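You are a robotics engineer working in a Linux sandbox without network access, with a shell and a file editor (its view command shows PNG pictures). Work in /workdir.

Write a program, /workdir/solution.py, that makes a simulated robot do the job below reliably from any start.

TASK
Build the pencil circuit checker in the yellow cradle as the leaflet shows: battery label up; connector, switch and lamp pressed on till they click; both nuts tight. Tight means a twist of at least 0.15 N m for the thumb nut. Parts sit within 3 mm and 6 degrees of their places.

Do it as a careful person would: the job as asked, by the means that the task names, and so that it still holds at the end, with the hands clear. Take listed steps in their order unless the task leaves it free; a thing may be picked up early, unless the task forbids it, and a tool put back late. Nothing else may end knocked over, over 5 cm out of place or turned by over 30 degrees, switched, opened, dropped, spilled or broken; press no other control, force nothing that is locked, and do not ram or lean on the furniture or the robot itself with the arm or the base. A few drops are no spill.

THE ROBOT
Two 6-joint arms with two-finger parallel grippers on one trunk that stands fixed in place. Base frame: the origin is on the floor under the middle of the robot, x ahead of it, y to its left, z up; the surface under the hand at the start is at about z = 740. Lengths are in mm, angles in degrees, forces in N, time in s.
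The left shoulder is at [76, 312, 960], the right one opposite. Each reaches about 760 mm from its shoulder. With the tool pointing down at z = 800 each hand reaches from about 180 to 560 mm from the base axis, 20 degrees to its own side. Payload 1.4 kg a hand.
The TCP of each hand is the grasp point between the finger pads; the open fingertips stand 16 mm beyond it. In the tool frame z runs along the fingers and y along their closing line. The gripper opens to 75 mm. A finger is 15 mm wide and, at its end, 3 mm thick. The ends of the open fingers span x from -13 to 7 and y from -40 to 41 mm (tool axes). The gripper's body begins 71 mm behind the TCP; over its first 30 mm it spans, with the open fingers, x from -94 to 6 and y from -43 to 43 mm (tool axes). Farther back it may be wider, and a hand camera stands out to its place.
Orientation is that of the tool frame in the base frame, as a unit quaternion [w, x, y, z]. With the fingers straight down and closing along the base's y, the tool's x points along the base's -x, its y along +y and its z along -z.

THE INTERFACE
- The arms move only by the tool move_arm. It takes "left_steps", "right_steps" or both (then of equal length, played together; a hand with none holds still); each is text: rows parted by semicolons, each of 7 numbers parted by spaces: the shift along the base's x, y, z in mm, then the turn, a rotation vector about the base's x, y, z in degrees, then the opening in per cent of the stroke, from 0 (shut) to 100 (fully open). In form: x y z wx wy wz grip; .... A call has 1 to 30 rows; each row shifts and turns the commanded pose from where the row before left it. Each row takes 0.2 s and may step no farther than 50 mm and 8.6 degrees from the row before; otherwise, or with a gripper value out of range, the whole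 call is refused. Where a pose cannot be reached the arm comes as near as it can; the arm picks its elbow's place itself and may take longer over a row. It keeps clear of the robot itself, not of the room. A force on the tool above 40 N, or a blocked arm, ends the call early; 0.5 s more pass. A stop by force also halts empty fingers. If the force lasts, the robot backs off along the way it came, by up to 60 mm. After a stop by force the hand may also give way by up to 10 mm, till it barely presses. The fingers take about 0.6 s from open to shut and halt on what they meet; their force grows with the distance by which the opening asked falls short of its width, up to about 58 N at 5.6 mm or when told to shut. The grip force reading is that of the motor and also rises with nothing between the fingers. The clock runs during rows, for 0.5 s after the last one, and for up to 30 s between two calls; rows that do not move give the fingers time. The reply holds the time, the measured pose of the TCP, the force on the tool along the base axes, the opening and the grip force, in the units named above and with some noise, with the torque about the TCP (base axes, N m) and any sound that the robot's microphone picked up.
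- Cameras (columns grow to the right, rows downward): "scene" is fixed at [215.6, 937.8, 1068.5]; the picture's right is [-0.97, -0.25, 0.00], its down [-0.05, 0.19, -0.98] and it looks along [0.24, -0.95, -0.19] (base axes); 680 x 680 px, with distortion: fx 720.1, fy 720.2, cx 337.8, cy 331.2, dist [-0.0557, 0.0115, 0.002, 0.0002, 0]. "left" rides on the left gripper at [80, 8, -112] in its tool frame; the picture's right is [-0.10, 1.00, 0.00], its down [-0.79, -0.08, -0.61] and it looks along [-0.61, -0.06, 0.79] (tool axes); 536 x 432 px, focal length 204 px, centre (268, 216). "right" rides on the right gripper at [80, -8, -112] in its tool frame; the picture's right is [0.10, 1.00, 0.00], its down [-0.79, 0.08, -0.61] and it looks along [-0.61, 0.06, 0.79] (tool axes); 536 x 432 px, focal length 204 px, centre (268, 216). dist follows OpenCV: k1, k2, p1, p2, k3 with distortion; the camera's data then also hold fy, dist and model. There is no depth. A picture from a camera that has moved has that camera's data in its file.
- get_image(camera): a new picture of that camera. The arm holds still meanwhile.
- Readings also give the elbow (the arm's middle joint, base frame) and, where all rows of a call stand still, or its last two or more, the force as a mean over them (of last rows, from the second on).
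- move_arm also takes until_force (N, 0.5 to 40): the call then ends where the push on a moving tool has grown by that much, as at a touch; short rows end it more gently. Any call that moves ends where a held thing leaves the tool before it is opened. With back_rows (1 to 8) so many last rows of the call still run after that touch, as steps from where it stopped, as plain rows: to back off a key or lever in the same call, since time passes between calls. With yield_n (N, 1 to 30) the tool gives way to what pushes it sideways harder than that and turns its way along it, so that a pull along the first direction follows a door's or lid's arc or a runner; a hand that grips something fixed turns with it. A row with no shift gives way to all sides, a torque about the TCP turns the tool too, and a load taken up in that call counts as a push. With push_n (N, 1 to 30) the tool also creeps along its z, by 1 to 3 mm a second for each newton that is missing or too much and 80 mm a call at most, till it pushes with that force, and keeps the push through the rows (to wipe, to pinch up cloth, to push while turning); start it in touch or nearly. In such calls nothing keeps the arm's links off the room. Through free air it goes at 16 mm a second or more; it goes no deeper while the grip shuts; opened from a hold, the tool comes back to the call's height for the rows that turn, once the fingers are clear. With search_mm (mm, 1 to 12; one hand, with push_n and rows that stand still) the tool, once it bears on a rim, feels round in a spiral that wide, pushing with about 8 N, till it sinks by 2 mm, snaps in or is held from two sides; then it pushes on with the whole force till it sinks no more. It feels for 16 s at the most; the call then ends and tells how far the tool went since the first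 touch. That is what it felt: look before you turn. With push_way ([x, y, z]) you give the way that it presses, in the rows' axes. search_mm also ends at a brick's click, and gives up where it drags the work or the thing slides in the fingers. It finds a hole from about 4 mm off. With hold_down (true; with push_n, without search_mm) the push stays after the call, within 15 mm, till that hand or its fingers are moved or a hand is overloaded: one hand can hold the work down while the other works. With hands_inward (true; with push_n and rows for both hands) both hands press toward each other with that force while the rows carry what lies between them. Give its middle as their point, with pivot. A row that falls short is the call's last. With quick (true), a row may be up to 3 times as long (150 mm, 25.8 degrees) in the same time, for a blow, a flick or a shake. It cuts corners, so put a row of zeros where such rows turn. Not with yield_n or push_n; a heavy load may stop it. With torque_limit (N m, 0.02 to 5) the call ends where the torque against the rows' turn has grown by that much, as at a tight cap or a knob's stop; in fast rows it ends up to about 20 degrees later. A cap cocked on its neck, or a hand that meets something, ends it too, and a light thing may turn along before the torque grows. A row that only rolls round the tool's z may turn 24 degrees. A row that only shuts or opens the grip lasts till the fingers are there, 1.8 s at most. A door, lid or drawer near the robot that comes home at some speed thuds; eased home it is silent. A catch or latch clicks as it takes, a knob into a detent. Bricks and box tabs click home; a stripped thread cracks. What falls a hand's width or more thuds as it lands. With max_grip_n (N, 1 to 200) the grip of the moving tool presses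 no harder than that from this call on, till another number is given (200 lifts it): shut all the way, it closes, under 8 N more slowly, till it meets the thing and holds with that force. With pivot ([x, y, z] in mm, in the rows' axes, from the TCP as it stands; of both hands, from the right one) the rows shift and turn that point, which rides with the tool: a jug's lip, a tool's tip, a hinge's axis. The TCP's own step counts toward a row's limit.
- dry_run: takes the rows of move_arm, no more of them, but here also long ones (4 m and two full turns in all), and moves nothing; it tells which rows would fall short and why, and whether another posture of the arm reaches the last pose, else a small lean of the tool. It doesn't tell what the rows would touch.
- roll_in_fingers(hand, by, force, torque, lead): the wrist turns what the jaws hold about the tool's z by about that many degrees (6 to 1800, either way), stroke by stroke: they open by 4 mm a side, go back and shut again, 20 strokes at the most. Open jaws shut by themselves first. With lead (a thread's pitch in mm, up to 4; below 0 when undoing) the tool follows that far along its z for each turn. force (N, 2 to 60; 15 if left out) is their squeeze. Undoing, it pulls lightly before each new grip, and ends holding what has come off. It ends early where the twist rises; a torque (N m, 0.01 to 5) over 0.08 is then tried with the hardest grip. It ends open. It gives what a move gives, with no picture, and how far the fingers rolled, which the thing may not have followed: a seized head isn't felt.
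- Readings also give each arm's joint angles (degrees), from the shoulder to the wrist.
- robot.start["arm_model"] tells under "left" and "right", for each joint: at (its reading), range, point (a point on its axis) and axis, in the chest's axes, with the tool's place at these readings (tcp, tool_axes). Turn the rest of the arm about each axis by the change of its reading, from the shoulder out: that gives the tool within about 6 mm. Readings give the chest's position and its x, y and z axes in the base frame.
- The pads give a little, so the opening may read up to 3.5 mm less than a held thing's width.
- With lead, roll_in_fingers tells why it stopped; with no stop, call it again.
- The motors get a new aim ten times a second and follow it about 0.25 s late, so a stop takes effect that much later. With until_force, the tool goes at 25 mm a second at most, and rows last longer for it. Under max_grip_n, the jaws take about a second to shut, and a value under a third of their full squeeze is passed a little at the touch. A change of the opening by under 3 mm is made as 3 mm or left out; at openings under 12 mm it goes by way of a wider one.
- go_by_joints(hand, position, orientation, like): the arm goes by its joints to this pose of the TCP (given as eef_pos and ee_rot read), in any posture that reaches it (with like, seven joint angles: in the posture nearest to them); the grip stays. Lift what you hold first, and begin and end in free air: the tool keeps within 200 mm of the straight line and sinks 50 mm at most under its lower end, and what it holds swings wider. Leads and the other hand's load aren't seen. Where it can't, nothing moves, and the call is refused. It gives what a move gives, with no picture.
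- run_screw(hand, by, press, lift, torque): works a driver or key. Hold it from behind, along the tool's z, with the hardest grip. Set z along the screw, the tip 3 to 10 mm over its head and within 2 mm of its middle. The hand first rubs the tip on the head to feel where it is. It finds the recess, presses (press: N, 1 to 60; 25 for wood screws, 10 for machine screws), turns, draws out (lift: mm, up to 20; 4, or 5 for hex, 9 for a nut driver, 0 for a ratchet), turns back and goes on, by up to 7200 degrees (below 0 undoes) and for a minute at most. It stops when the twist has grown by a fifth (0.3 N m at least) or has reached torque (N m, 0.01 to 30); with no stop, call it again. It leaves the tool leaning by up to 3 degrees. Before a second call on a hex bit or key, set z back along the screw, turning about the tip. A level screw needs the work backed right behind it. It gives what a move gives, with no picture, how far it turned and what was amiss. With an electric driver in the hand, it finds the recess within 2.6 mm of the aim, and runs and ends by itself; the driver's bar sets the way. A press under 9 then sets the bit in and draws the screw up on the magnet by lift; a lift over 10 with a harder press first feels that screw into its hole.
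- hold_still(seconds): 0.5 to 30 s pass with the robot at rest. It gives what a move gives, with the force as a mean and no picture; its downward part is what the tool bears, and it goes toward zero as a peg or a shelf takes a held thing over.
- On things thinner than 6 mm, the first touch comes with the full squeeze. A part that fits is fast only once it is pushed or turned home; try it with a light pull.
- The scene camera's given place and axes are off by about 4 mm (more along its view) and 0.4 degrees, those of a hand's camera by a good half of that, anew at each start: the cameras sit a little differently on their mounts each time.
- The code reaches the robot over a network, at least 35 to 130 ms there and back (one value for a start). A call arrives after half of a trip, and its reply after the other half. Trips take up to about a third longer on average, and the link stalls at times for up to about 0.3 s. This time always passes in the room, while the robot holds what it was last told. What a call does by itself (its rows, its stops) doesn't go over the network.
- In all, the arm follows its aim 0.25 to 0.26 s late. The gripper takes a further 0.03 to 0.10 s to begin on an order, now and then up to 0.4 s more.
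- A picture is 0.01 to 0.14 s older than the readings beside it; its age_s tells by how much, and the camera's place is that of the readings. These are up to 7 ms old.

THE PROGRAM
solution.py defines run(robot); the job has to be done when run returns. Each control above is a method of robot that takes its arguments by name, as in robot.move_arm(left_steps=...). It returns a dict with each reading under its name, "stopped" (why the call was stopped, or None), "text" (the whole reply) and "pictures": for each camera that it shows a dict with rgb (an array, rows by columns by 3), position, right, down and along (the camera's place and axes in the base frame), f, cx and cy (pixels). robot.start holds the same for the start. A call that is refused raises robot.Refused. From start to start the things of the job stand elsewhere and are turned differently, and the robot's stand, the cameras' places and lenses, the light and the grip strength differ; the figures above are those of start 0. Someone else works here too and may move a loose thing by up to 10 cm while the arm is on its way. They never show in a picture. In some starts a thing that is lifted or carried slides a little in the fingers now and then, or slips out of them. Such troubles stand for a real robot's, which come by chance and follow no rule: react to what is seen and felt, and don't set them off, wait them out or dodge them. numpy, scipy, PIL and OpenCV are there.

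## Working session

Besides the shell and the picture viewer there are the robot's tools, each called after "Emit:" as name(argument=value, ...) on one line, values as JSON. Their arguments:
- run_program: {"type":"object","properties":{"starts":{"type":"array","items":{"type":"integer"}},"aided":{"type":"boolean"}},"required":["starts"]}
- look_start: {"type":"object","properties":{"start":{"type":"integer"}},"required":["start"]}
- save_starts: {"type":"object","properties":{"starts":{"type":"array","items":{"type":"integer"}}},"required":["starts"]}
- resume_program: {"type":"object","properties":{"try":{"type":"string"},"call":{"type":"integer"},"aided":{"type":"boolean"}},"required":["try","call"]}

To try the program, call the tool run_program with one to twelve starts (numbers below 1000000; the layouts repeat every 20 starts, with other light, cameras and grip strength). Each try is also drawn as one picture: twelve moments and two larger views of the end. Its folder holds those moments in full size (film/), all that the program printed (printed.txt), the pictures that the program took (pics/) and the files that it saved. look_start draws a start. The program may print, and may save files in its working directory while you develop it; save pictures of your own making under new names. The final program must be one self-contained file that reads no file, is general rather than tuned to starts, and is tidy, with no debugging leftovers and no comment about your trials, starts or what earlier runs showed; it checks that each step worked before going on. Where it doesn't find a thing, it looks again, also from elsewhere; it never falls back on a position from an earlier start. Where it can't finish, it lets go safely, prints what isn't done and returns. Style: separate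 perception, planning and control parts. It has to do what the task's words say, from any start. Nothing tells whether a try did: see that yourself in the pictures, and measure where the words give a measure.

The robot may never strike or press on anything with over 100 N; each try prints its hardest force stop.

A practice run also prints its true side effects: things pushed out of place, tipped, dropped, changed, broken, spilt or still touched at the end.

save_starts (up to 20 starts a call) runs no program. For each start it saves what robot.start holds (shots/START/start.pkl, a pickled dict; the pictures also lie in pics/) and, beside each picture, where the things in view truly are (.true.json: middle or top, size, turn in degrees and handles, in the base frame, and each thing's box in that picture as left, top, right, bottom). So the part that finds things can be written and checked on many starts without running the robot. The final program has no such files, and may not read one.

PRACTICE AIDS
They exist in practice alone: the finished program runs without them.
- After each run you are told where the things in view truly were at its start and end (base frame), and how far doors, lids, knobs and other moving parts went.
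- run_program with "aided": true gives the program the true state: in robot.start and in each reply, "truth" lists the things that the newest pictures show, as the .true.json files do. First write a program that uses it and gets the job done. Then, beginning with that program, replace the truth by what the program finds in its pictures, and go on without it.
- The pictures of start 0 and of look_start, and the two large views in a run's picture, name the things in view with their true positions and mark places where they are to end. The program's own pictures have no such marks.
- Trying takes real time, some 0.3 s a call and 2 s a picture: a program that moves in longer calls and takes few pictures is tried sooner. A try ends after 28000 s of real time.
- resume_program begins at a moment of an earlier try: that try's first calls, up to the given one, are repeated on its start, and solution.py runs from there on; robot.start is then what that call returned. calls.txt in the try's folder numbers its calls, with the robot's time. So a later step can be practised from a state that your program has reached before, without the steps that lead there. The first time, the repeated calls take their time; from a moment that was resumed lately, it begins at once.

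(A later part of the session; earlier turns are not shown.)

```bash
cd /workdir; cat src/e_find.py src/e_world.py src/f_arm.py
```

```text
# ======================================================================================
# Perception: finding the parts
# ======================================================================================

# How often, in per cent, a surface of each colour (rows) is classed as each colour (columns).
# Grey surfaces are bare metal, holes and whatever else may look like anything.
CONFUSION = np.array([[92, 4, 1, 0.3, 0.3, 0.3, 1, 1],
                      [11, 62, 2, 2, 0.5, 4, 3, 16],
                      [4, 4, 71, 1, 0.3, 0.3, 2, 17],
                      [1, 3, 3, 86, 0.3, 0.3, 6, 1],
                      [4, 3, 0.5, 0.3, 91, 0.3, 0.3, 0.5],
                      [3, 4, 1, 1, 0.3, 82, 8, 0.5],
                      [7, 6, 4, 0.5, 0.3, 2, 75, 5],
                      [12.5] * 8])
LIKELIHOOD = np.log(np.float32(CONFUSION))
CONTRAST = (CONFUSION[:, None] / 100 * (LIKELIHOOD[:, None] - LIKELIHOOD)).sum(2)
CONTRAST[GREY] = 0

SLIDING = np.diag([3.0, 3, 0, 0, 0, 12])[:, [0, 1, 5]]
TUMBLING = np.diag([3.0, 3, 3, 12, 12, 12])
SURE_MERIT = 1.45
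LEANING_DOUBT = 0.12    # the support by which a leaning pose has to beat a level one
JOLTS = np.vstack([4.5 * np.eye(6)[:2], -4.5 * np.eye(6)[:2], np.outer((30, -30, 90, -90, 180), np.eye(6)[5])])

# colouring and support: how far the pictures' colours and edges bear the thing out, from 0 to about 1.
Fit = collections.namedtuple("Fit", "score colouring support thing")


def pixel_grid(view, thing, most):
    """At most about so many pixels, as columns and rows, over where a thing would show."""
    outline = view.project(apply(thing.frame, thing.kind.corners))
    low, high = np.clip([outline.min(0), outline.max(0) + 1], 0, view.rgb.shape[1::-1]).astype(int)
    stride = int(np.sqrt(np.prod(high - low) / most)) + 1
    return np.arange(low[0], high[0], stride), np.arange(low[1], high[1], stride), stride


def weigh(thing, views, bodies):
    """How much likelier the views are with the thing among the bodies, and how much if it were there."""
    gain = due = 0.0
    for view in views:
        columns, rows, stride = pixel_grid(view, thing, 120 * thing.kind.radius)
        if len(columns) and len(rows):
            colours, depths = paint(view, [thing.body], columns, rows)
            others, behind = paint(view, bodies, columns, rows)
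            shown = (depths < behind + 1) & ~view.covered[np.ix_(rows, columns)]
            seen = view.colours[np.ix_(rows, columns)]
            gain += stride ** 2 * (LIKELIHOOD[colours, seen] - LIKELIHOOD[others, seen])[shown].sum()
            due += stride ** 2 * CONTRAST[colours, others][shown].sum()
    return gain, due


def patches(view, mask, size):
    """The pixels of each patch of a mask that may be a thing of that radius on or beside the board."""
    count, labels = cv2.connectedComponents(cv2.dilate(np.uint8(mask), np.ones((5, 5))))
    all_pixels = np.argwhere(mask)[:, ::-1]
    for label in range(1, count):
        pixels = all_pixels[labels[mask] == label]
        middle = view.on_plane(pixels, 8).mean(0)
        area = len(pixels) * ((middle - view.eye) @ view.camera[:3, 2] / view.focal) ** 2
        if len(pixels) > 12 and 2 * size < area < 120 * size and np.all(np.abs(middle[:2]) < MAT_HALF + 110):
            yield pixels


def pencil_poses(points, level):
    """Poses of a pencil along the straightest run of the points, flush with either end of it."""
    angles = np.radians(np.arange(180))
    offsets = points[:, :2] @ [np.cos(angles), np.sin(angles)]
    on_line = max((np.abs(offsets - offset) < 4.5 for offset in offsets[::len(points) // 12]),
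                  key=lambda near: near.sum(0).max())
    points = points[on_line[:, on_line.sum(0).argmax()]]
    middle = points.mean(0)
    way = np.linalg.svd(points - middle, full_matrices=False)[2][0]
    first, last = np.quantile((points - middle) @ way, (0.005, 0.995))
    if last - first < 45:
        return []
    return [PENCIL.resting(middle + along * way, rot((0, 0, np.degrees(np.arctan2(way[1], way[0])) + flip)), level)
            for along in (first + 83, last - 83) for flip in (0, 180)]


def lying_poses(kind, view, pixels, ledge):
    """The poses, at rest on the ground or on a ledge, in which a thing shows its telltale colour at the pixels."""
    middle = pixels.mean(0, keepdims=True)
    levels = {support_level(view.on_plane(middle, 8)[0] * scale) for scale in (0.92, 1.12)}
    levels |= {ledge} if 3 < ledge < 46 else set()
    if kind is PENCIL:
        return [frame for level in levels | {PENCIL_REST_LEVEL}
                for frame in pencil_poses(view.on_plane(pixels, level + 4), level)]
    frames = [kind.resting((0, 0), turn, level) for turn in kind.lies for level in levels]
    marks = [apply(frame, kind.mark) for frame in frames]
    return [shifted(frame, view.on_plane(middle, mark[2])[0] - mark) for frame, mark in zip(frames, marks)]


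def assorted(things, first):
    """The first so many of the things, and of the others the first two of each kind, way up and level."""
    counts = collections.Counter()
    for rank, thing in enumerate(things):
        sort = thing.kind, *np.round(thing.frame[2] / (1, 1, 1, 4))
        counts[sort] += 1
        if rank < first or counts[sort] <= 2:
            yield thing


def guess_things(view, kinds, bodies, leaning):
    """For each patch of colour that the bodies leave unexplained, a rating and what it might be."""
    height, width = view.colours.shape
    expected, behind = paint(view, bodies, np.arange(width), np.arange(height))
    gains = (LIKELIHOOD[:, view.colours] - LIKELIHOOD[expected, view.colours]) * ~view.covered
    gains = np.ascontiguousarray(np.pad(gains, ((0, 0), (0, 40), (0, 40))))

    def slide(thing):
        columns, rows, stride = pixel_grid(view, thing, 50 * thing.kind.radius)
        colours, depths = paint(view, [thing.body], columns, rows)
        row, column = np.nonzero(depths < behind[np.ix_(rows, columns)] + 15)
        cells = np.ravel_multi_index((colours[row, column], rows[row], columns[column]), gains.shape)
        shift = np.zeros(2, int)
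        for steps in (range(-9, 10, 3), range(-2, 3)):
            shifts = shift + np.array(list(itertools.product(steps, steps)))
            gain = gains.take(cells[:, None] + shifts @ (1, gains.shape[2]), mode="wrap").sum(0)
            shift = shifts[gain.argmax()]
        place = view.on_plane(view.project(thing.place)[None] + shift, thing.place[2])[0]
        return gain.max() * stride ** 2, Thing(thing.kind, pose(place, thing.frame[:3, :3]))

    guesses = []
    for kind in kinds:
        known = cv2.dilate(np.uint8((expected == kind.telltale) | (expected == GREY)), np.ones((3, 3))) > 0
        sheen = (kind.telltale == BLACK) & (view.colours == GREY) & np.isin(expected, (GREEN, YELLOW))
        mask = np.uint8(((view.colours == kind.telltale) | sheen) & ~known & ~view.covered)
        mask = cv2.morphologyEx(mask, cv2.MORPH_OPEN, np.ones((3, 3))) > 0
        for pixels in patches(view, mask, kind.radius):
            backdrop = view.eye[2] + view.rays(pixels)[:, 2] * np.minimum(behind[pixels[:, 1], pixels[:, 0]], 2000)
            ledge = round(np.quantile(backdrop, 0.8)) if leaning else 0
            tried = [slide(Thing(kind, frame)) for frame in lying_poses(kind, view, pixels, ledge)]
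            tried.sort(key=lambda guess: -guess[0])
            if tried and tried[0][0] > 60:
                likely = (thing for gain, thing in tried if gain > 0.8 * tried[0][0])
                guesses.append((tried[0][0], list(assorted(likely, 8))[:18]))
    return guesses


def best_views(thing, views, most):
    """The nearest of the views in which the gripper leaves most of the thing to be seen."""
    def worth(view):
        pixels = view.project(apply(thing.frame, thing.kind.solids[0].points[::5]))
        column, row = pixels[view.inside(pixels)].astype(int).T
        return (np.sum(~view.covered[row, column]) / len(pixels)) ** 2 / norm(thing.place - view.eye)

    return sorted(filter(worth, views), key=worth)[-most:]


def refine(thing, views, bodies, freedom=SLIDING, **options):
    """The thing fitted to the edges in the views, and the share of its edges that they bear out."""
    sights = [(view, view.screens + bodies) for view in views]
    frame, support = fit_edges(sights, thing.kind.solids, thing.frame, freedom, **options)
    return Thing(thing.kind, frame), support


def lengthwise(thing, views, bodies):
    """A pencil slid along itself to where it fits best, as its edges hardly tell that; any other thing as it is."""
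    if thing.kind is not PENCIL:
        return thing
    tried = [Thing(PENCIL, thing.frame @ pose((shift, 0, 0))) for shift in (0, -4, 4, -8, 8, -12, 12, -17, 17)]
    return max(tried, key=lambda pencil: weigh(pencil, views, bodies)[0])


def rated(thing, views, bodies, leaning=False):
    """The fit of a thing to the views, level or leaning."""
    if leaning:
        thing, support = refine(thing, views, bodies, TUMBLING, reaches=(7, 6, 5, 4, 3, 2, 1.5))
        support -= LEANING_DOUBT
    else:
        thing, support = refine(lengthwise(thing, views, bodies), views, bodies)
    gain, due = weigh(thing, views, bodies)
    return Fit(gain * (1 + support), gain / (due + 100), support, thing)


def polished(fit, views, bodies):
    """The best fit near one, as its edges may have caught on the wrong ones."""
    for _ in range(2):
        if fit.support > 0.45 or fit.colouring < 0.4 or fit.thing.kind is PENCIL:
            break
        others = [rated(Thing(fit.thing.kind, moved(fit.thing.frame, jolt)), views, bodies) for jolt in JOLTS]
        best = max(others, key=lambda other: other.score)
        if best.score < 1.03 * fit.score:
            break
        fit = best
    return fit


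def find_things(views, kinds, bodies, leaning=False, hints=()):
    """The things of these kinds that the views show beside the bodies, with their merit, best first.

    leaning: whether to reckon with things that lie askew on others.
    hints: things that may be there.
    """
    guesses = [guess for view in views for guess in guess_things(view, kinds, bodies, leaning)]
    guesses = [[hint] for hint in hints] + [things for _, things in sorted(guesses, key=lambda guess: -guess[0])]
    found = []
    while guesses:
        leader = guesses[0][0]
        known, sights = bodies + [thing.body for _, thing in found], best_views(leader, views, 3)
        gain, due = weigh(leader, sights, known)
        if gain < (-0.2 if leaning else 0.2) * due + 30:
            del guesses[0]
            continue
        rivals = [thing for things in guesses for thing in things
                  if thing.kind.telltale == leader.kind.telltale and norm(things[0].place - leader.place) < 24]
        guesses = [things for things in guesses if things[0] not in rivals]
        rivals.sort(key=lambda thing: (thing not in hints, -weigh(thing, sights, known)[0]))
        fits = [rated(thing, sights, known) for thing in list(assorted(rivals, 4))[:8]]
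        fits.sort(key=lambda fit: -fit.score)
        fits[0] = polished(fits[0], sights, known)
        fits += [rated(fit.thing, sights, known, leaning) for fit in fits[:5] if leaning]
        _, colouring, support, thing = max(fits, key=lambda fit: fit.score)
        astray = np.clip((np.abs(thing.place[:2]) - MAT_HALF).max() / 150, 0, 0.3)
        if colouring > (0.4 if leaning else 0.5) and support > 0.2:
            found.append((min(colouring, 1.0) + support - astray, thing))
    return sorted(found, key=lambda entry: -entry[0])

class Bench:
    """What is known to be where.

    doubtful: loose things that want a closer look.  mirages: things that such a look did not bear out.
    """

    def __init__(self):
        self.base = pose()
        self.cradle = Thing(CRADLE, pose())
        self.loose, self.fitted, self.rests = [], [], []
        self.doubtful, self.mirages = set(), []
        self.last_seen = {}

    def things(self, without=None):
        return [thing.body for thing in self.loose + self.fitted + self.rests if thing is not without]

    def scenery(self, without=None):
        """What a camera may see."""
        return [self.cradle.body, (JIG + BOARD, pose()), (TABLE + TORSO, self.base)] + self.things(without)

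    def obstacles(self, without=None):
        """What stands above the mat."""
        return [self.cradle.body, (JIG + KEEP_OUT, pose()), (TORSO, self.base)] + self.things(without)

    def missing(self):
        """The kinds of which a part has not been found."""
        known = [thing.kind for thing in self.loose + self.fitted]
        return [kind for kind, count in KIT.items() if known.count(kind) < count]

    def forget(self, thing):
        (self.loose if thing in self.loose else self.fitted).remove(thing)
        self.last_seen[thing.kind] = thing.place

    def vanished(self, things, views):
        """Those of the things that should show in the views but do not."""
        weights = [(thing, *weigh(thing, views, self.scenery(thing))) for thing in things]
        note('   weights', *['%s %.2f/%.0f' % (thing.kind.name[:3], gain / (due + 1), due) for thing, gain, due in weights])  #D
        return [thing for thing, gain, due in weights if due > 250 and gain < 0.1 * due]

    def discover(self, views, least_merit, leaning=False, hints=()):
        """Drops the loose parts that the views show to be gone, and adds the missing ones that they show."""
        for thing in self.vanished(self.loose, views):
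            self.forget(thing)
        rests = [] if self.rests else [PENCIL_REST, PLUG_REST]
        for merit, thing in find_things(views, self.missing() + rests, self.scenery(), leaning, hints):
            thing.kind in rests or note('   found', thing.kind.name, '%.2f' % merit, thing.place, thing.frame[2, :3], '%.0f' % yaw_of(thing.frame))  #D
            mirage = any(other.kind is thing.kind and norm(other.place - thing.place) < 15 for other in self.mirages)
            if merit < (SURE_MERIT if mirage else least_merit) or apply(inv(self.base), thing.place)[0] < TABLE_EDGE - 8:
                continue
            if thing.kind in rests and support_level(thing.place) == 0:
                self.rests.append(thing)
            if thing.kind in self.missing():
                self.loose.append(thing)
                if merit < SURE_MERIT:
                    self.doubtful.add(thing)

# ======================================================================================
# Planning: the arm's kinematics, calibrated as it goes
# ======================================================================================


class Kinematics:
    """The arm as its motors tell it, in the base frame."""

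    def __init__(self, start, side):
        model = {key: np.array(value, float) for key, value in start["arm_model"][side].items()}
        moving = np.linalg.norm(model["axis"], axis=1) > 0.5
        self.limits = model["range"][moving]
        self.points, self.axes = model["point"][moving] + start["chest position"], unit(model["axis"][moving])
        self.home = pose(model["tcp"] + start["chest position"], model["tool_axes"].T)
        self.home, self.points, self.axes = self.chain(-model["at"][moving])
        self.axes, self.home[:3, :3] = self.axes.round(), self.home[:3, :3].round()
        self.points[:, 1] = self.points[0, 1]
        self.points[4:] = self.points[5, 0], self.points[0, 1], self.points[4, 2]
        self.wrist = apply(inv(self.home), self.points[5])
        upper, fore = np.diff(self.points[1:4], axis=0)
        self.stretched = np.degrees(np.arctan2(upper[0], upper[2]) - np.arctan2(fore[0], fore[2]))

    def chain(self, angles):
        """The tool's pose, with a point on each joint's axis and the axes."""
        frame, points, axes = np.eye(4), [], []
        for point, axis, angle in zip(self.points, self.axes, angles):
            points.append(apply(frame, point))
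            axes.append(frame[:3, :3] @ axis)
            turn = rot(axis * angle)
            frame = frame @ pose(point - turn @ point, turn)
        return frame @ self.home, np.array(points), np.array(axes)

    def solve(self, tool):
        """The joint angles for one tool pose or an array of them."""
        wrist = tool[..., :3, :3] @ self.wrist + tool[..., :3, 3] - self.points[0]
        heading = np.arctan2(wrist[..., 1], wrist[..., 0])
        x, y, up = np.moveaxis(tool[..., :3, :3] @ self.home[:3, :3].T, (-2, -1), (0, 1))
        ahead, across = np.cos(heading) * x + np.sin(heading) * y, np.cos(heading) * y - np.sin(heading) * x
        sense = self.axes[4, 0]
        pitch, roll = np.arctan2(sense * ahead[1], sense * up[1]), np.arctan2(sense * across[0], -sense * across[2])
        foot, upper, fore, short = (complex(link[2], link[0]) for link in np.diff(self.points[:5], axis=0))
        span = wrist[..., 2] + 1j * np.hypot(wrist[..., 0], wrist[..., 1]) - foot - short * np.exp(1j * pitch)
        bend = np.arccos(np.clip((abs(span) ** 2 - abs(upper) ** 2 - abs(fore) ** 2) / (2 * abs(upper * fore)), -1, 1))
        elbow = bend + np.radians(self.stretched)
        shoulder = np.angle(span / (upper + fore * np.exp(1j * elbow)))
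        return wrap(np.degrees(np.stack([heading * self.axes[0, 2], shoulder, elbow, pitch - shoulder - elbow,
                                         np.arccos(np.clip(across[1], -1, 1)), roll], axis=-1)))

    def spare(self, angles):
        """The degrees left before a joint's limit or the arm's full stretch."""
        to_limits = np.minimum(angles - self.limits[:, 0], self.limits[:, 1] - angles).min(-1)
        return np.minimum(to_limits, (angles[..., 2] - self.stretched - 20) / 2)


class Calibration:
    """A Kalman filter for how the tool's true pose on the mat follows from the joint readings."""

    BASE, TOOL, OFFSET, SAG, PLAY = (slice(6 * i, 6 * i + 6) for i in range(5))
    SPREAD = np.r_[40, 40, 6, 1, 1, 1.5, 1, 1, 1, 0.5, 0.5, 0.5, [2.5] * 6, [0.8] * 6, [0.18] * 6]
    BOARD_SLIDE = np.array([10, 10, 0, 0, 0, 1.5])

    def __init__(self, kinematics, base):
        self.kinematics, self.origin = kinematics, base
        self.state, self.variance = np.zeros(30), np.diag(self.SPREAD ** 2)

    @property
    def base(self):
        return self.origin @ pose(*np.split(self.state[self.BASE], 2))

    @property
    def tip(self):
        return pose(*np.split(self.state[self.TOOL], 2))

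    def _load(self, angles):
        """The moment of the arm's weight about each joint, on a scale of about one."""
        _, points, axes = self.kinematics.chain(angles)
        masses = np.triu(np.tile([0, 0, 1.0, 0.6, 0, 1.0], (6, 1)), 1)
        levers = masses @ points - masses.sum(1)[:, None] * points
        return (levers[:, 0] * axes[:, 1] - levers[:, 1] * axes[:, 0]) / 500

    def _errors(self, angles):
        return self.state[self.OFFSET] + self.state[self.PLAY] + self.state[self.SAG] * self._load(angles)

    def true_pose(self, angles):
        return self.base @ self.kinematics.chain(angles + self._errors(angles))[0] @ self.tip

    def solve(self, tool):
        """The joint readings at which the tool truly has that pose."""
        angles = self.kinematics.solve(inv(self.base) @ tool @ inv(self.tip))
        return angles - self._errors(angles - self._errors(angles))

    def spare(self, tools):
        angles = self.kinematics.solve(inv(self.base) @ tools @ inv(self.tip))
        return np.minimum(self.kinematics.spare(angles), self.kinematics.spare(angles - self.state[self.OFFSET]))

    def stir(self, travel):
        """Forgets the play of the joints as far as they have turned."""
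        keep = np.ones(30)
        keep[self.PLAY] = np.exp(-0.05 - np.abs(travel) / 2)
        self.state *= keep
        self.variance = self.variance * np.outer(keep, keep) + np.diag((1 - keep ** 2) * self.SPREAD ** 2)

    def learn(self, angles, seen):
        """Takes in a sighting of the tool; one that is far off means that the board has slid."""
        base, tool = self.base, self.true_pose(angles)
        _, points, axes = self.kinematics.chain(angles + self._errors(angles))

        def turning(about, through):
            return np.c_[np.radians(np.cross(about, tool[:3, 3] - through)), about].T

        def freed(frame):
            return np.c_[np.r_[frame[:3, :3], np.zeros((3, 3))], turning(frame[:3, :3].T, frame[:3, 3])]

        joints = turning(axes @ base[:3, :3].T, apply(base, points))
        slopes = np.c_[freed(base), freed(tool), joints, joints * self._load(angles), joints]
        noise, miss = np.diag(np.repeat([0.15, 0.08], 3) ** 2), step_between(tool, seen)
        if norm(miss[:2]) > 5 + 3 * np.sqrt(np.trace(slopes[:2] @ self.variance @ slopes[:2].T)):
            self.variance[self.BASE, self.BASE] += np.diag(self.BOARD_SLIDE ** 2)
        gain = self.variance @ slopes.T @ np.linalg.inv(slopes @ self.variance @ slopes.T + noise)
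        self.state += gain @ miss
        kept = np.eye(30) - gain @ slopes
        self.variance = kept @ self.variance @ kept.T + gain @ noise @ gain.T
```

```bash
cd /workdir; cat src/a_geom.py src/b_models.py dev/hook.py dev/ed.py
```

```text
"""Builds the pencil circuit checker in its cradle.

The arms' own readings are several degrees off, so every hand picture is registered to the
grid printed on the work mat.  Cradle, fingers and parts are then measured by fitting solid
models to the picture, and each move is corrected by what the camera sees.

Lengths are in mm and angles in degrees.  A pose is a 4 x 4 matrix.  Unless said otherwise,
poses are in the mat frame: origin in the middle of the mat's surface, z up, x along the cradle
from its sockets to its far stud.
"""
import collections
import contextlib
import functools
import itertools

import cv2
import numpy as np
from scipy.spatial import ConvexHull
from scipy.spatial.transform import Rotation

# ======================================================================================
# Geometry
# ======================================================================================


def rot(vector):
    """Rotation matrix of a rotation vector."""
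    return cv2.Rodrigues(np.radians(np.asarray(vector, float)))[0]


def rot_vector(matrix):
    return np.degrees(Rotation.from_matrix(matrix[:3, :3]).as_rotvec())


def pose(place=(0, 0, 0), turn=(0, 0, 0)):
    """Pose from a place and a rotation vector or matrix."""
    result = np.eye(4)
    result[:3, :3] = rot(turn) if np.ndim(turn) == 1 else turn
    result[:3, 3] = place
    return result


def inv(frame):
    return pose(-frame[:3, :3].T @ frame[:3, 3], frame[:3, :3].T)


def apply(frame, points):
    return np.asarray(points, float) @ frame[:3, :3].T + frame[:3, 3]


def shifted(frame, shift):
    return pose(frame[:3, 3] + shift, frame[:3, :3])


def raised(frame, height):
    return shifted(frame, (0, 0, height))


def moved(frame, step):
    """The pose after a shift and a turn about its own origin, both along the outer axes."""
    return pose(frame[:3, 3] + step[:3], rot(step[3:]) @ frame[:3, :3])


def step_between(start, end):
    return np.r_[end[:3, 3] - start[:3, 3], rot_vector(end[:3, :3] @ start[:3, :3].T)]


def pointing_down(place, yaw=0.0, pitch=0.0):
    """A tool pose with the fingers down, or pitched ahead, and the camera behind them."""
    return pose(place, rot((0, 0, yaw)) @ rot((0, 180 - pitch, 0)))


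def yaw_of(frame, axis=0):
    return np.degrees(np.arctan2(frame[1, axis], frame[0, axis]))


def wrap(value, period=360.0):
    return (value + period / 2) % period - period / 2


def norm(vector):
    return float(np.linalg.norm(vector))


def unit(vectors):
    return vectors / np.maximum(np.linalg.norm(vectors, axis=-1, keepdims=True), 1e-9)


class Solid:
    """A convex body of one colour, with its face planes and points along its edges."""

    def __init__(self, corners, colour, spacing=1.2):
        self.corners = np.array(corners, float)
        self.colour = colour
        hull = ConvexHull(self.corners)
        _, first, face = np.unique(hull.equations.round(3) + 0.0, axis=0, return_index=True,
                                   return_inverse=True)
        self.planes = hull.equations[first]
        samples = []
        for i, neighbours in enumerate(hull.neighbors):
            for k, j in enumerate(neighbours):
                if i < j and face[i] != face[j]:
                    a, b = self.corners[np.delete(hull.simplices[i], k)]
                    count = max(1, int(norm(b - a) / spacing))
                    rest = np.r_[unit(b - a), hull.equations[i, :3], hull.equations[j, :3]]
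                    share = (np.arange(count)[:, None] + 0.5) / count
                    samples.append(np.c_[a + share * (b - a), np.tile(rest, (count, 1))])
        self.points, self.ways, self.side_a, self.side_b = np.hsplit(np.vstack(samples), 4)
        self.sharp = (self.side_a * self.side_b).sum(1) < 0.6

    def edges_seen(self, eye, creases):
        """Which edge points lie on the outline or, if wanted, on creases facing the eye."""
        to_eye = unit(eye - self.points)
        a, b = (to_eye * self.side_a).sum(1), (to_eye * self.side_b).sum(1)
        return (a * b < 0) | (creases & self.sharp & (np.minimum(a, b) > 0.12))

    def entry(self, eye, rays):
        """For each ray, the multiple of it at which it enters the solid (inf if it misses)."""
        slope = self.planes[:, :3].astype(rays.dtype) @ rays.T
        slope[slope == 0] = 1e-9
        reach = (-self.planes[:, :3] @ eye - self.planes[:, 3]).astype(rays.dtype)[:, None] / slope
        enter = np.where(slope < 0, reach, 0).max(0).clip(0)
        leave = np.where(slope > 0, reach, np.inf).min(0)
        return np.where(enter < leave, enter, np.inf)

    def distance(self, points):
        """A lower bound on each point's distance from the solid; negative inside."""
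        return (self.planes[:, :3] @ points.T + self.planes[:, 3:]).max(0)


def box(xs, ys, zs, colour, spacing=1.2):
    return Solid(list(itertools.product(xs, ys, zs)), colour, spacing)


def turned(profile, colour, centre=(0, 0), axis=2, sides=20, spacing=1.2):
    """A body of revolution from (height, radius) pairs."""
    angles = np.arange(sides) * 2 * np.pi / sides
    corners = [(centre[0] + r * np.cos(a), centre[1] + r * np.sin(a), h)
               for h, r in profile for a in angles]
    return Solid(np.roll(corners, axis + 1, axis=1), colour, spacing)


# ======================================================================================
# Models of the kit, the work board and the gripper
# ======================================================================================

GREEN, BLACK, WHITE, RED, BLUE, YELLOW, WOOD, GREY = range(8)

GRID_PITCH = 10.0
HEAVY_LINE_AT = (0.0, 30.0)             # every fifth line from these is heavy
MAT_HALF = np.array([150.0, 330.0])
TABLE_LEVEL = -12.0
TABLE_IN_BASE = 740.0

STUDS_X = (-44.0, 50.0)
STUD_TOP = 42.0
THREAD_PITCH = 1.25
NOTCH_Y = 23.0
SOCKET_X = -88.0
BETWEEN_POSTS = np.array([-34.3, 40.3])


def cradle_solids():
    solids = [box((-103, 60), (-29.7, 29.7), (0, 5), YELLOW),
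              box((-103, -73), (0, 29.7), (5, 14), BLACK),
              box((-103, -73), (-29.7, 0), (5, 14), WHITE),
              box((-29.2, -26.3), (-15.8, 15.8), (5, 13.9), YELLOW)]
    for side in (1, -1):
        solids += [box((-26, 18), (13.8 * side, 15.7 * side), (5, 9), YELLOW),
                   box((-60.9, -56.6), (16.1 * side, 29.9 * side), (5, 22), YELLOW),
                   box((23.2, 39.3), (5 * side, 9 * side), (5, 5.05), RED)]
        solids += [turned([(14, 2.05), (14.05, 2.05)], GREY, (SOCKET_X, y * side), sides=10) for y in (10, 20)]
    for x in STUDS_X:
        solids += [box((x - 9.7, x + 9.7), (-8, 8), (5, 22), YELLOW),
                   turned([(22, 2.95), (STUD_TOP - 0.8, 2.95), (STUD_TOP, 2.2)], GREY, (x, 0), sides=10)]
        for side in (1, -1):
            y = NOTCH_Y * side
            solids += [box((x + 7.7 * side, x + 9.7 * side), (-8, 8), (22, 26.8), YELLOW),
                       box((x - 5, x + 5), (y - 6.9, y + 6.9), (5, 15.5), YELLOW)]
            solids += [box((x - 5, x + 5), (y + 4.7 * lip, y + 6.9 * lip), (15.5, 21.2), YELLOW) for lip in (1, -1)]
    return solids


CRADLE_MIDDLE = np.array([-16.0, 0.0, 8.0])     # of its yellow area
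JIG = [box((-71, 28), (30.3, 36.3), (0, 4), WOOD), box((-71, 28), (-36.3, -30.3), (0, 4), WOOD),
       box((-109.3, -103.3), (-22, 22), (0, 4), WOOD), box((60.3, 66.3), (-22, 22), (0, 4), WOOD)]
BOARD = [box(MAT_HALF[0] * np.array([-1, 1]), MAT_HALF[1] * np.array([-1, 1]), (TABLE_LEVEL, 0), GREEN)]

# Room that is left to the leaning leaflet behind the board and to the tubs beside it.
KEEP_OUT = [Solid([(x, y, z) for y in (-320, 240) for x, z in ((186, 25), (303, 255), (400, 25))], WHITE),
            box((-250, 300), (430, 700), (TABLE_LEVEL, 85), WHITE),
            box((-250, 400), (-700, -460), (TABLE_LEVEL, 85), WHITE)]

UPRIGHT, UPSIDE_DOWN = (0, 0, 0), (180, 0, 0)
ON_SIDES = [(90, 0, 0), (-90, 0, 0)]
ON_ENDS = [(0, 90, 0), (0, -90, 0)]


class Kind:
    """A kind of thing.  Its first solid is the body that the fingers hold, about its origin.

    telltale: the colour by which it is looked for.
    rests: the turns in which it can lie on a level surface.
    twins: the turns that leave it looking and working the same.
    jaws: the axes along which the fingers may close on it.
    handles: the places along its x at which they may do so.
    """

    def __init__(self, name, solids, telltale, rests=(UPRIGHT,), twins=(), jaws=(0, 1, 2), handles=(0,)):
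        self.name, self.solids, self.telltale, self.jaws, self.handles = name, solids, telltale, jaws, handles
        self.twins = [pose()] + [pose(turn=turn) for turn in twins]
        self.corners = np.vstack([solid.corners for solid in solids])
        self.radius = np.linalg.norm(self.corners, axis=1).max()
        self.mark = next(solid for solid in solids if solid.colour == telltale).corners.mean(0)
        self.lies = []
        for rest, yaw in itertools.product(rests, range(0, 360, 15)):
            turn = rot((0, 0, yaw)) @ rot(rest)
            if all(self.angle_between(turn, other) > 10 for other in self.lies):
                self.lies.append(turn)

    def nearest_twin(self, frame, other):
        """The pose that is equivalent to frame and turned most like the other."""
        return frame @ max(self.twins, key=lambda twin: np.sum(frame[:3, :3] @ twin[:3, :3] * other[:3, :3]))

    def angle_between(self, turn, other):
        likeness = max(np.sum(turn[:3, :3] @ twin[:3, :3] * other[:3, :3]) for twin in self.twins)
        return np.degrees(np.arccos(np.clip((likeness - 1) / 2, -1, 1)))

    def resting(self, place, turn, level):
        """Its pose when it lies so turned on a surface at that level."""
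        return pose((place[0], place[1], level - (self.corners @ turn[2]).min()), turn)


class Thing:
    def __init__(self, kind, frame):
        self.kind, self.frame = kind, frame

    @property
    def place(self):
        return self.frame[:3, 3]

    @property
    def body(self):
        return self.kind.solids, self.frame


def plug(name, colour, top, telltale):
    pins = [turned([(-14, 0.7), (-12.8, 1.5), (-6, 1.5)], GREY, (x, 0), sides=8) for x in (-5, 5)]
    return Kind(name, [box((-9.85, 9.85), (-7.85, 7.85), (-5.9, 5.9), colour)] + top + pins, telltale,
                [UPRIGHT, ON_SIDES[0], ON_ENDS[0]], [(0, 0, 180)], jaws=(0, 1))


CRADLE = Kind("cradle", cradle_solids(), YELLOW)
BATTERY = Kind("battery",
               [box((-22.8, 22.8), (-12.9, 12.9), (-8.7, 8.7), BLACK),
                box((-18, 10.7), (-11.2, 11.2), (8.7, 8.75), WHITE),
                box((12, 21.6), (-11.8, -2.8), (8.7, 8.75), RED),
                turned([(22.8, 2.8), (25.6, 2.8)], GREY, (-6.35, 0), axis=0, sides=8),
                turned([(22.8, 4.0), (25.6, 4.0)], GREY, (6.35, 0), axis=0, sides=8)],
               BLACK, [UPRIGHT, UPSIDE_DOWN] + ON_SIDES + ON_ENDS)
CONNECTOR = Kind("connector",
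                 [box((-4.2, 4.2), (-12.8, 12.8), (-7, 7), BLACK),
                  box((-3.9, 3.9), (-12.3, -3.1), (7, 7.05), RED),
                  turned([(-4.2, 3.8), (-5.6, 3.8)], GREY, (-6.35, 0), axis=0, sides=8),
                  turned([(-4.2, 2.6), (-5.6, 2.6)], GREY, (6.35, 0), axis=0, sides=8)],
                 BLACK, [UPRIGHT, UPSIDE_DOWN] + ON_SIDES + ON_ENDS, handles=(0, 1.5, 3, 4.5))
PENCIL = Kind("pencil", [turned([(-86, 4.05), (69, 4.05), (85, 0.4)], WOOD, axis=0, sides=6)],
              WOOD, twins=[(angle, 0, 0) for angle in range(60, 360, 60)], jaws=(1,),
              handles=(0, -10, -20, -32, -45, 35, 50))
BAR = Kind("clamp bar",
           [box((-31, 31), (-7, 7), (-4.45, 4.45), BLUE), turned([(-4.5, 3.55), (4.5, 3.55)], GREY, sides=12)],
           BLUE, [UPRIGHT, ON_SIDES[0]], [(0, 0, 180), (180, 0, 0), (0, 180, 0)], handles=(0, -17, 17, -25, 25))
NUT = Kind("thumb nut",
           [turned([(-4.9, 11), (4.9, 11)], YELLOW, sides=24), turned([(-9, 6.5), (-4.9, 6.5)], YELLOW, sides=12),
            turned([(-9.05, 3.1), (4.95, 3.1)], GREY, sides=12)],
           YELLOW, [UPRIGHT, UPSIDE_DOWN, ON_SIDES[0]], [(0, 0, angle) for angle in range(30, 360, 30)], jaws=(0, 1))
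SWITCH = plug("switch", BLACK, [turned([(5.9, 5), (7.6, 5)], BLACK, sides=12),
                                turned([(7.6, 3.3), (11.8, 3.2)], BLACK, sides=12)], BLACK)
LAMP = plug("lamp", WHITE, [turned([(5.9, 5), (15, 4.8), (16.5, 3.8), (17, 2.3)], RED, sides=12)], RED)
PENCIL_REST = Kind("pencil rest",
                   [box((-5, 5), (-10, 10), (0, 14), WOOD), box((-5, 5), (5.2, 10), (14, 18), WOOD),
                    box((-5, 5), (-10, -5.2), (14, 18), WOOD)], WOOD, twins=[(0, 0, 180)])
PLUG_REST = Kind("plug rest", [box((-13, 13), (2.6, 8), (0, 10), WOOD), box((-13, 13), (-8, -2.6), (0, 10), WOOD)],
                 WOOD, twins=[(0, 0, 180)])
PENCIL_REST_LEVEL = 14.0
PLUG_REST_LEVEL = 10.0
BATTERY_AT_WALL = pose((-3.2, 0, 13.7))
CONNECTOR_ON_BATTERY = pose((29.8, 0, 0))
PLUGS = (SWITCH, LAMP)
KIT = {BATTERY: 1, CONNECTOR: 1, PENCIL: 2, BAR: 2, NUT: 2, SWITCH: 1, LAMP: 1}

FULL_OPENING = 75.0
FINGER_TIP = 15.7
# A finger in tool axes: z, its front and back edges in x, and its thickness at the front.
FINGER_SECTIONS = [(FINGER_TIP, 5.5, -6.0, 2.9), (0.0, 7.4, -18.5, 4.1), (-15.0, 7.8, -28.5, 6.6),
                   (-30.0, 7.7, -41.5, 13.3), (-58.0, 8.4, -75.0, 23.6), (-72.0, 8.4, -94.0, 28.0)]
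FINGER_RELIEF = (0.3, 0.3, 0.45, 1.25, 1.25, 1.25)
PALM = [box((-96, 12), (-66, 66), (-105, -66), BLACK), box((-82, -6), (-38, 38), (-270, -105), BLACK)]
CAMERA_BODY = [Solid(apply(pose((80, 0, -112), (0, -37.7, 0)), list(itertools.product((-22, 22), (-30, 30), (-26, 2)))),
                     BLACK)]

# The table and the robot's platform, trunk and shoulders, in the robot's base frame.
TABLE_EDGE = 208.0
TABLE = [box((TABLE_EDGE, 1000), (-750, 750), (700, TABLE_IN_BASE), WHITE, spacing=50)]
TORSO = [box((-300, 176), (-425, 425), (700, 828), GREY, spacing=50),
         turned([(828, 125), (1400, 125)], GREY, sides=10, spacing=50)]
TORSO += [turned([(828, 70), (1010, 70)], GREY, (60, y), sides=10, spacing=50) for y in (-300, 300)]


def finger_solids(side):
    rings = [[(x, side * y, z) for x, y in ((front, gap), (front, thick), (back, gap), (back, min(thick, 5.0)))]
             for (z, front, back, thick), gap in zip(FINGER_SECTIONS, FINGER_RELIEF)]
    return [Solid(lower + upper, BLACK) for lower, upper in zip(rings, rings[1:])]


FINGERS = {side: finger_solids(side) for side in (1, -1)}


def gripper_bodies(tool, opening):
    return [(FINGERS[side], tool @ pose((0, side * opening / 2, 0))) for side in FINGERS] + [(PALM, tool)]


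def corners_of(bodies):
    return np.vstack([apply(frame, solid.corners) for solids, frame in bodies for solid in solids])


GRIPPER_CORNERS = corners_of(gripper_bodies(pose(), 30) + [(CAMERA_BODY, pose())])


def support_level(place):
    return 0.0 if np.all(np.abs(place[:2]) < MAT_HALF) else TABLE_LEVEL




# ---------------- dev hooks
import pickle as _pk, time as _time, traceback as _tb
np.set_printoptions(suppress=True,linewidth=200,precision=2)
_say=print; _trace=open('trace.txt','w')
def note(*a): _say(*a,file=_trace,flush=True)
def print(*a): note(*a); _say(*a)
LOG=[]; _STD=('eef_pos','ee_rot','ft_force','ft_torque','gripper_width','grip_force','joint angles','elbow','mean force')
class _Robot:
    def __init__(s,r): s.r=r; s.start=r.start; s.Refused=r.Refused; s.n=0; s.t0=_time.time(); s.truth=r.start.get('truth')
    def __getattr__(s,name):
        def call(**kw):
            rep=getattr(s.r,name)(**kw); s.n+=1
            if 'truth' in rep: s.truth=rep['truth']
            if name!='get_image':
                if rep['t']>globals().get('TMAX',2100): raise RuntimeError('dev time guard')
                side='left' if 'left_steps' in kw or kw.get('hand')=='left' else 'right'
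                rows=np.array([[float(x) for x in r.split()] for r in kw[side+'_steps'].split(';')]) if name=='move_arm' else np.zeros((1,7))
                extra={k:v for k,v in rep.items() if not k.endswith(_STD) and k not in ('text','t','pictures','truth','chest position','chest axes') and 'joints allow' not in k and v is not None}
                note('  #%d t=%.0f/%.0f'%(s.n,rep['t'],_time.time()-s.t0),side[0],name if name!='move_arm' else len(rows),rows[:,:6].sum(0).round(1),'g%.0f'%(rows[-1,6]*.75),{k:v for k,v in kw.items() if 'steps' not in k} or '','F',rep.get(side+'_mean force',rep[side+'_ft_force']),'T',rep[side+'_ft_torque'],'w',rep[side+'_gripper_width'],rep[side+'_grip_force'],extra or '')
                LOG.append(dict(kind='move',n=s.n,side=side,kw=kw,reply={k:v for k,v in rep.items() if k!='pictures'}))
            return rep
        return call
_look=Hand.look
def _logged_look(self):
    before=self.tool; v=_look(self)
    LOG.append(dict(kind='view',n=self.robot.n,side=self.side,camera=v.camera,registered=v.registered,tool=self.tool,opening=self.opening,truth=self.robot.truth,angles=self.angles,held=self.held and (self.held.kind.name,self.held.frame)))
    e=step_between(before,self.tool)
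    note('  #%d look'%self.robot.n,self.tool[:3,3].round(1),'off',e.round(1),'' if v.registered else 'NOT REGISTERED')
    return v
Hand.look=_logged_look
_run=run
def run(robot):
    try: _run(_Robot(robot))
    finally: _pk.dump(LOG,open('log.pkl','wb'))
def sub(path, old, new, count=1):
    s=open(path).read(); assert old in s,(path,old); open(path,'w').write(s.replace(old,new,count))
def between(path, start, end, new):
    s=open(path).read(); i=s.index(start); j=s.index(end,i) if end else len(s); open(path,'w').write(s[:i]+new+s[j:])
G,M,V,D,F,W,A,P,H,J=('/workdir/src/'+n+'.py' for n in 'a_geom b_models c_view d_mat e_find e_world f_arm g_plan h_hand i_job'.split())
```

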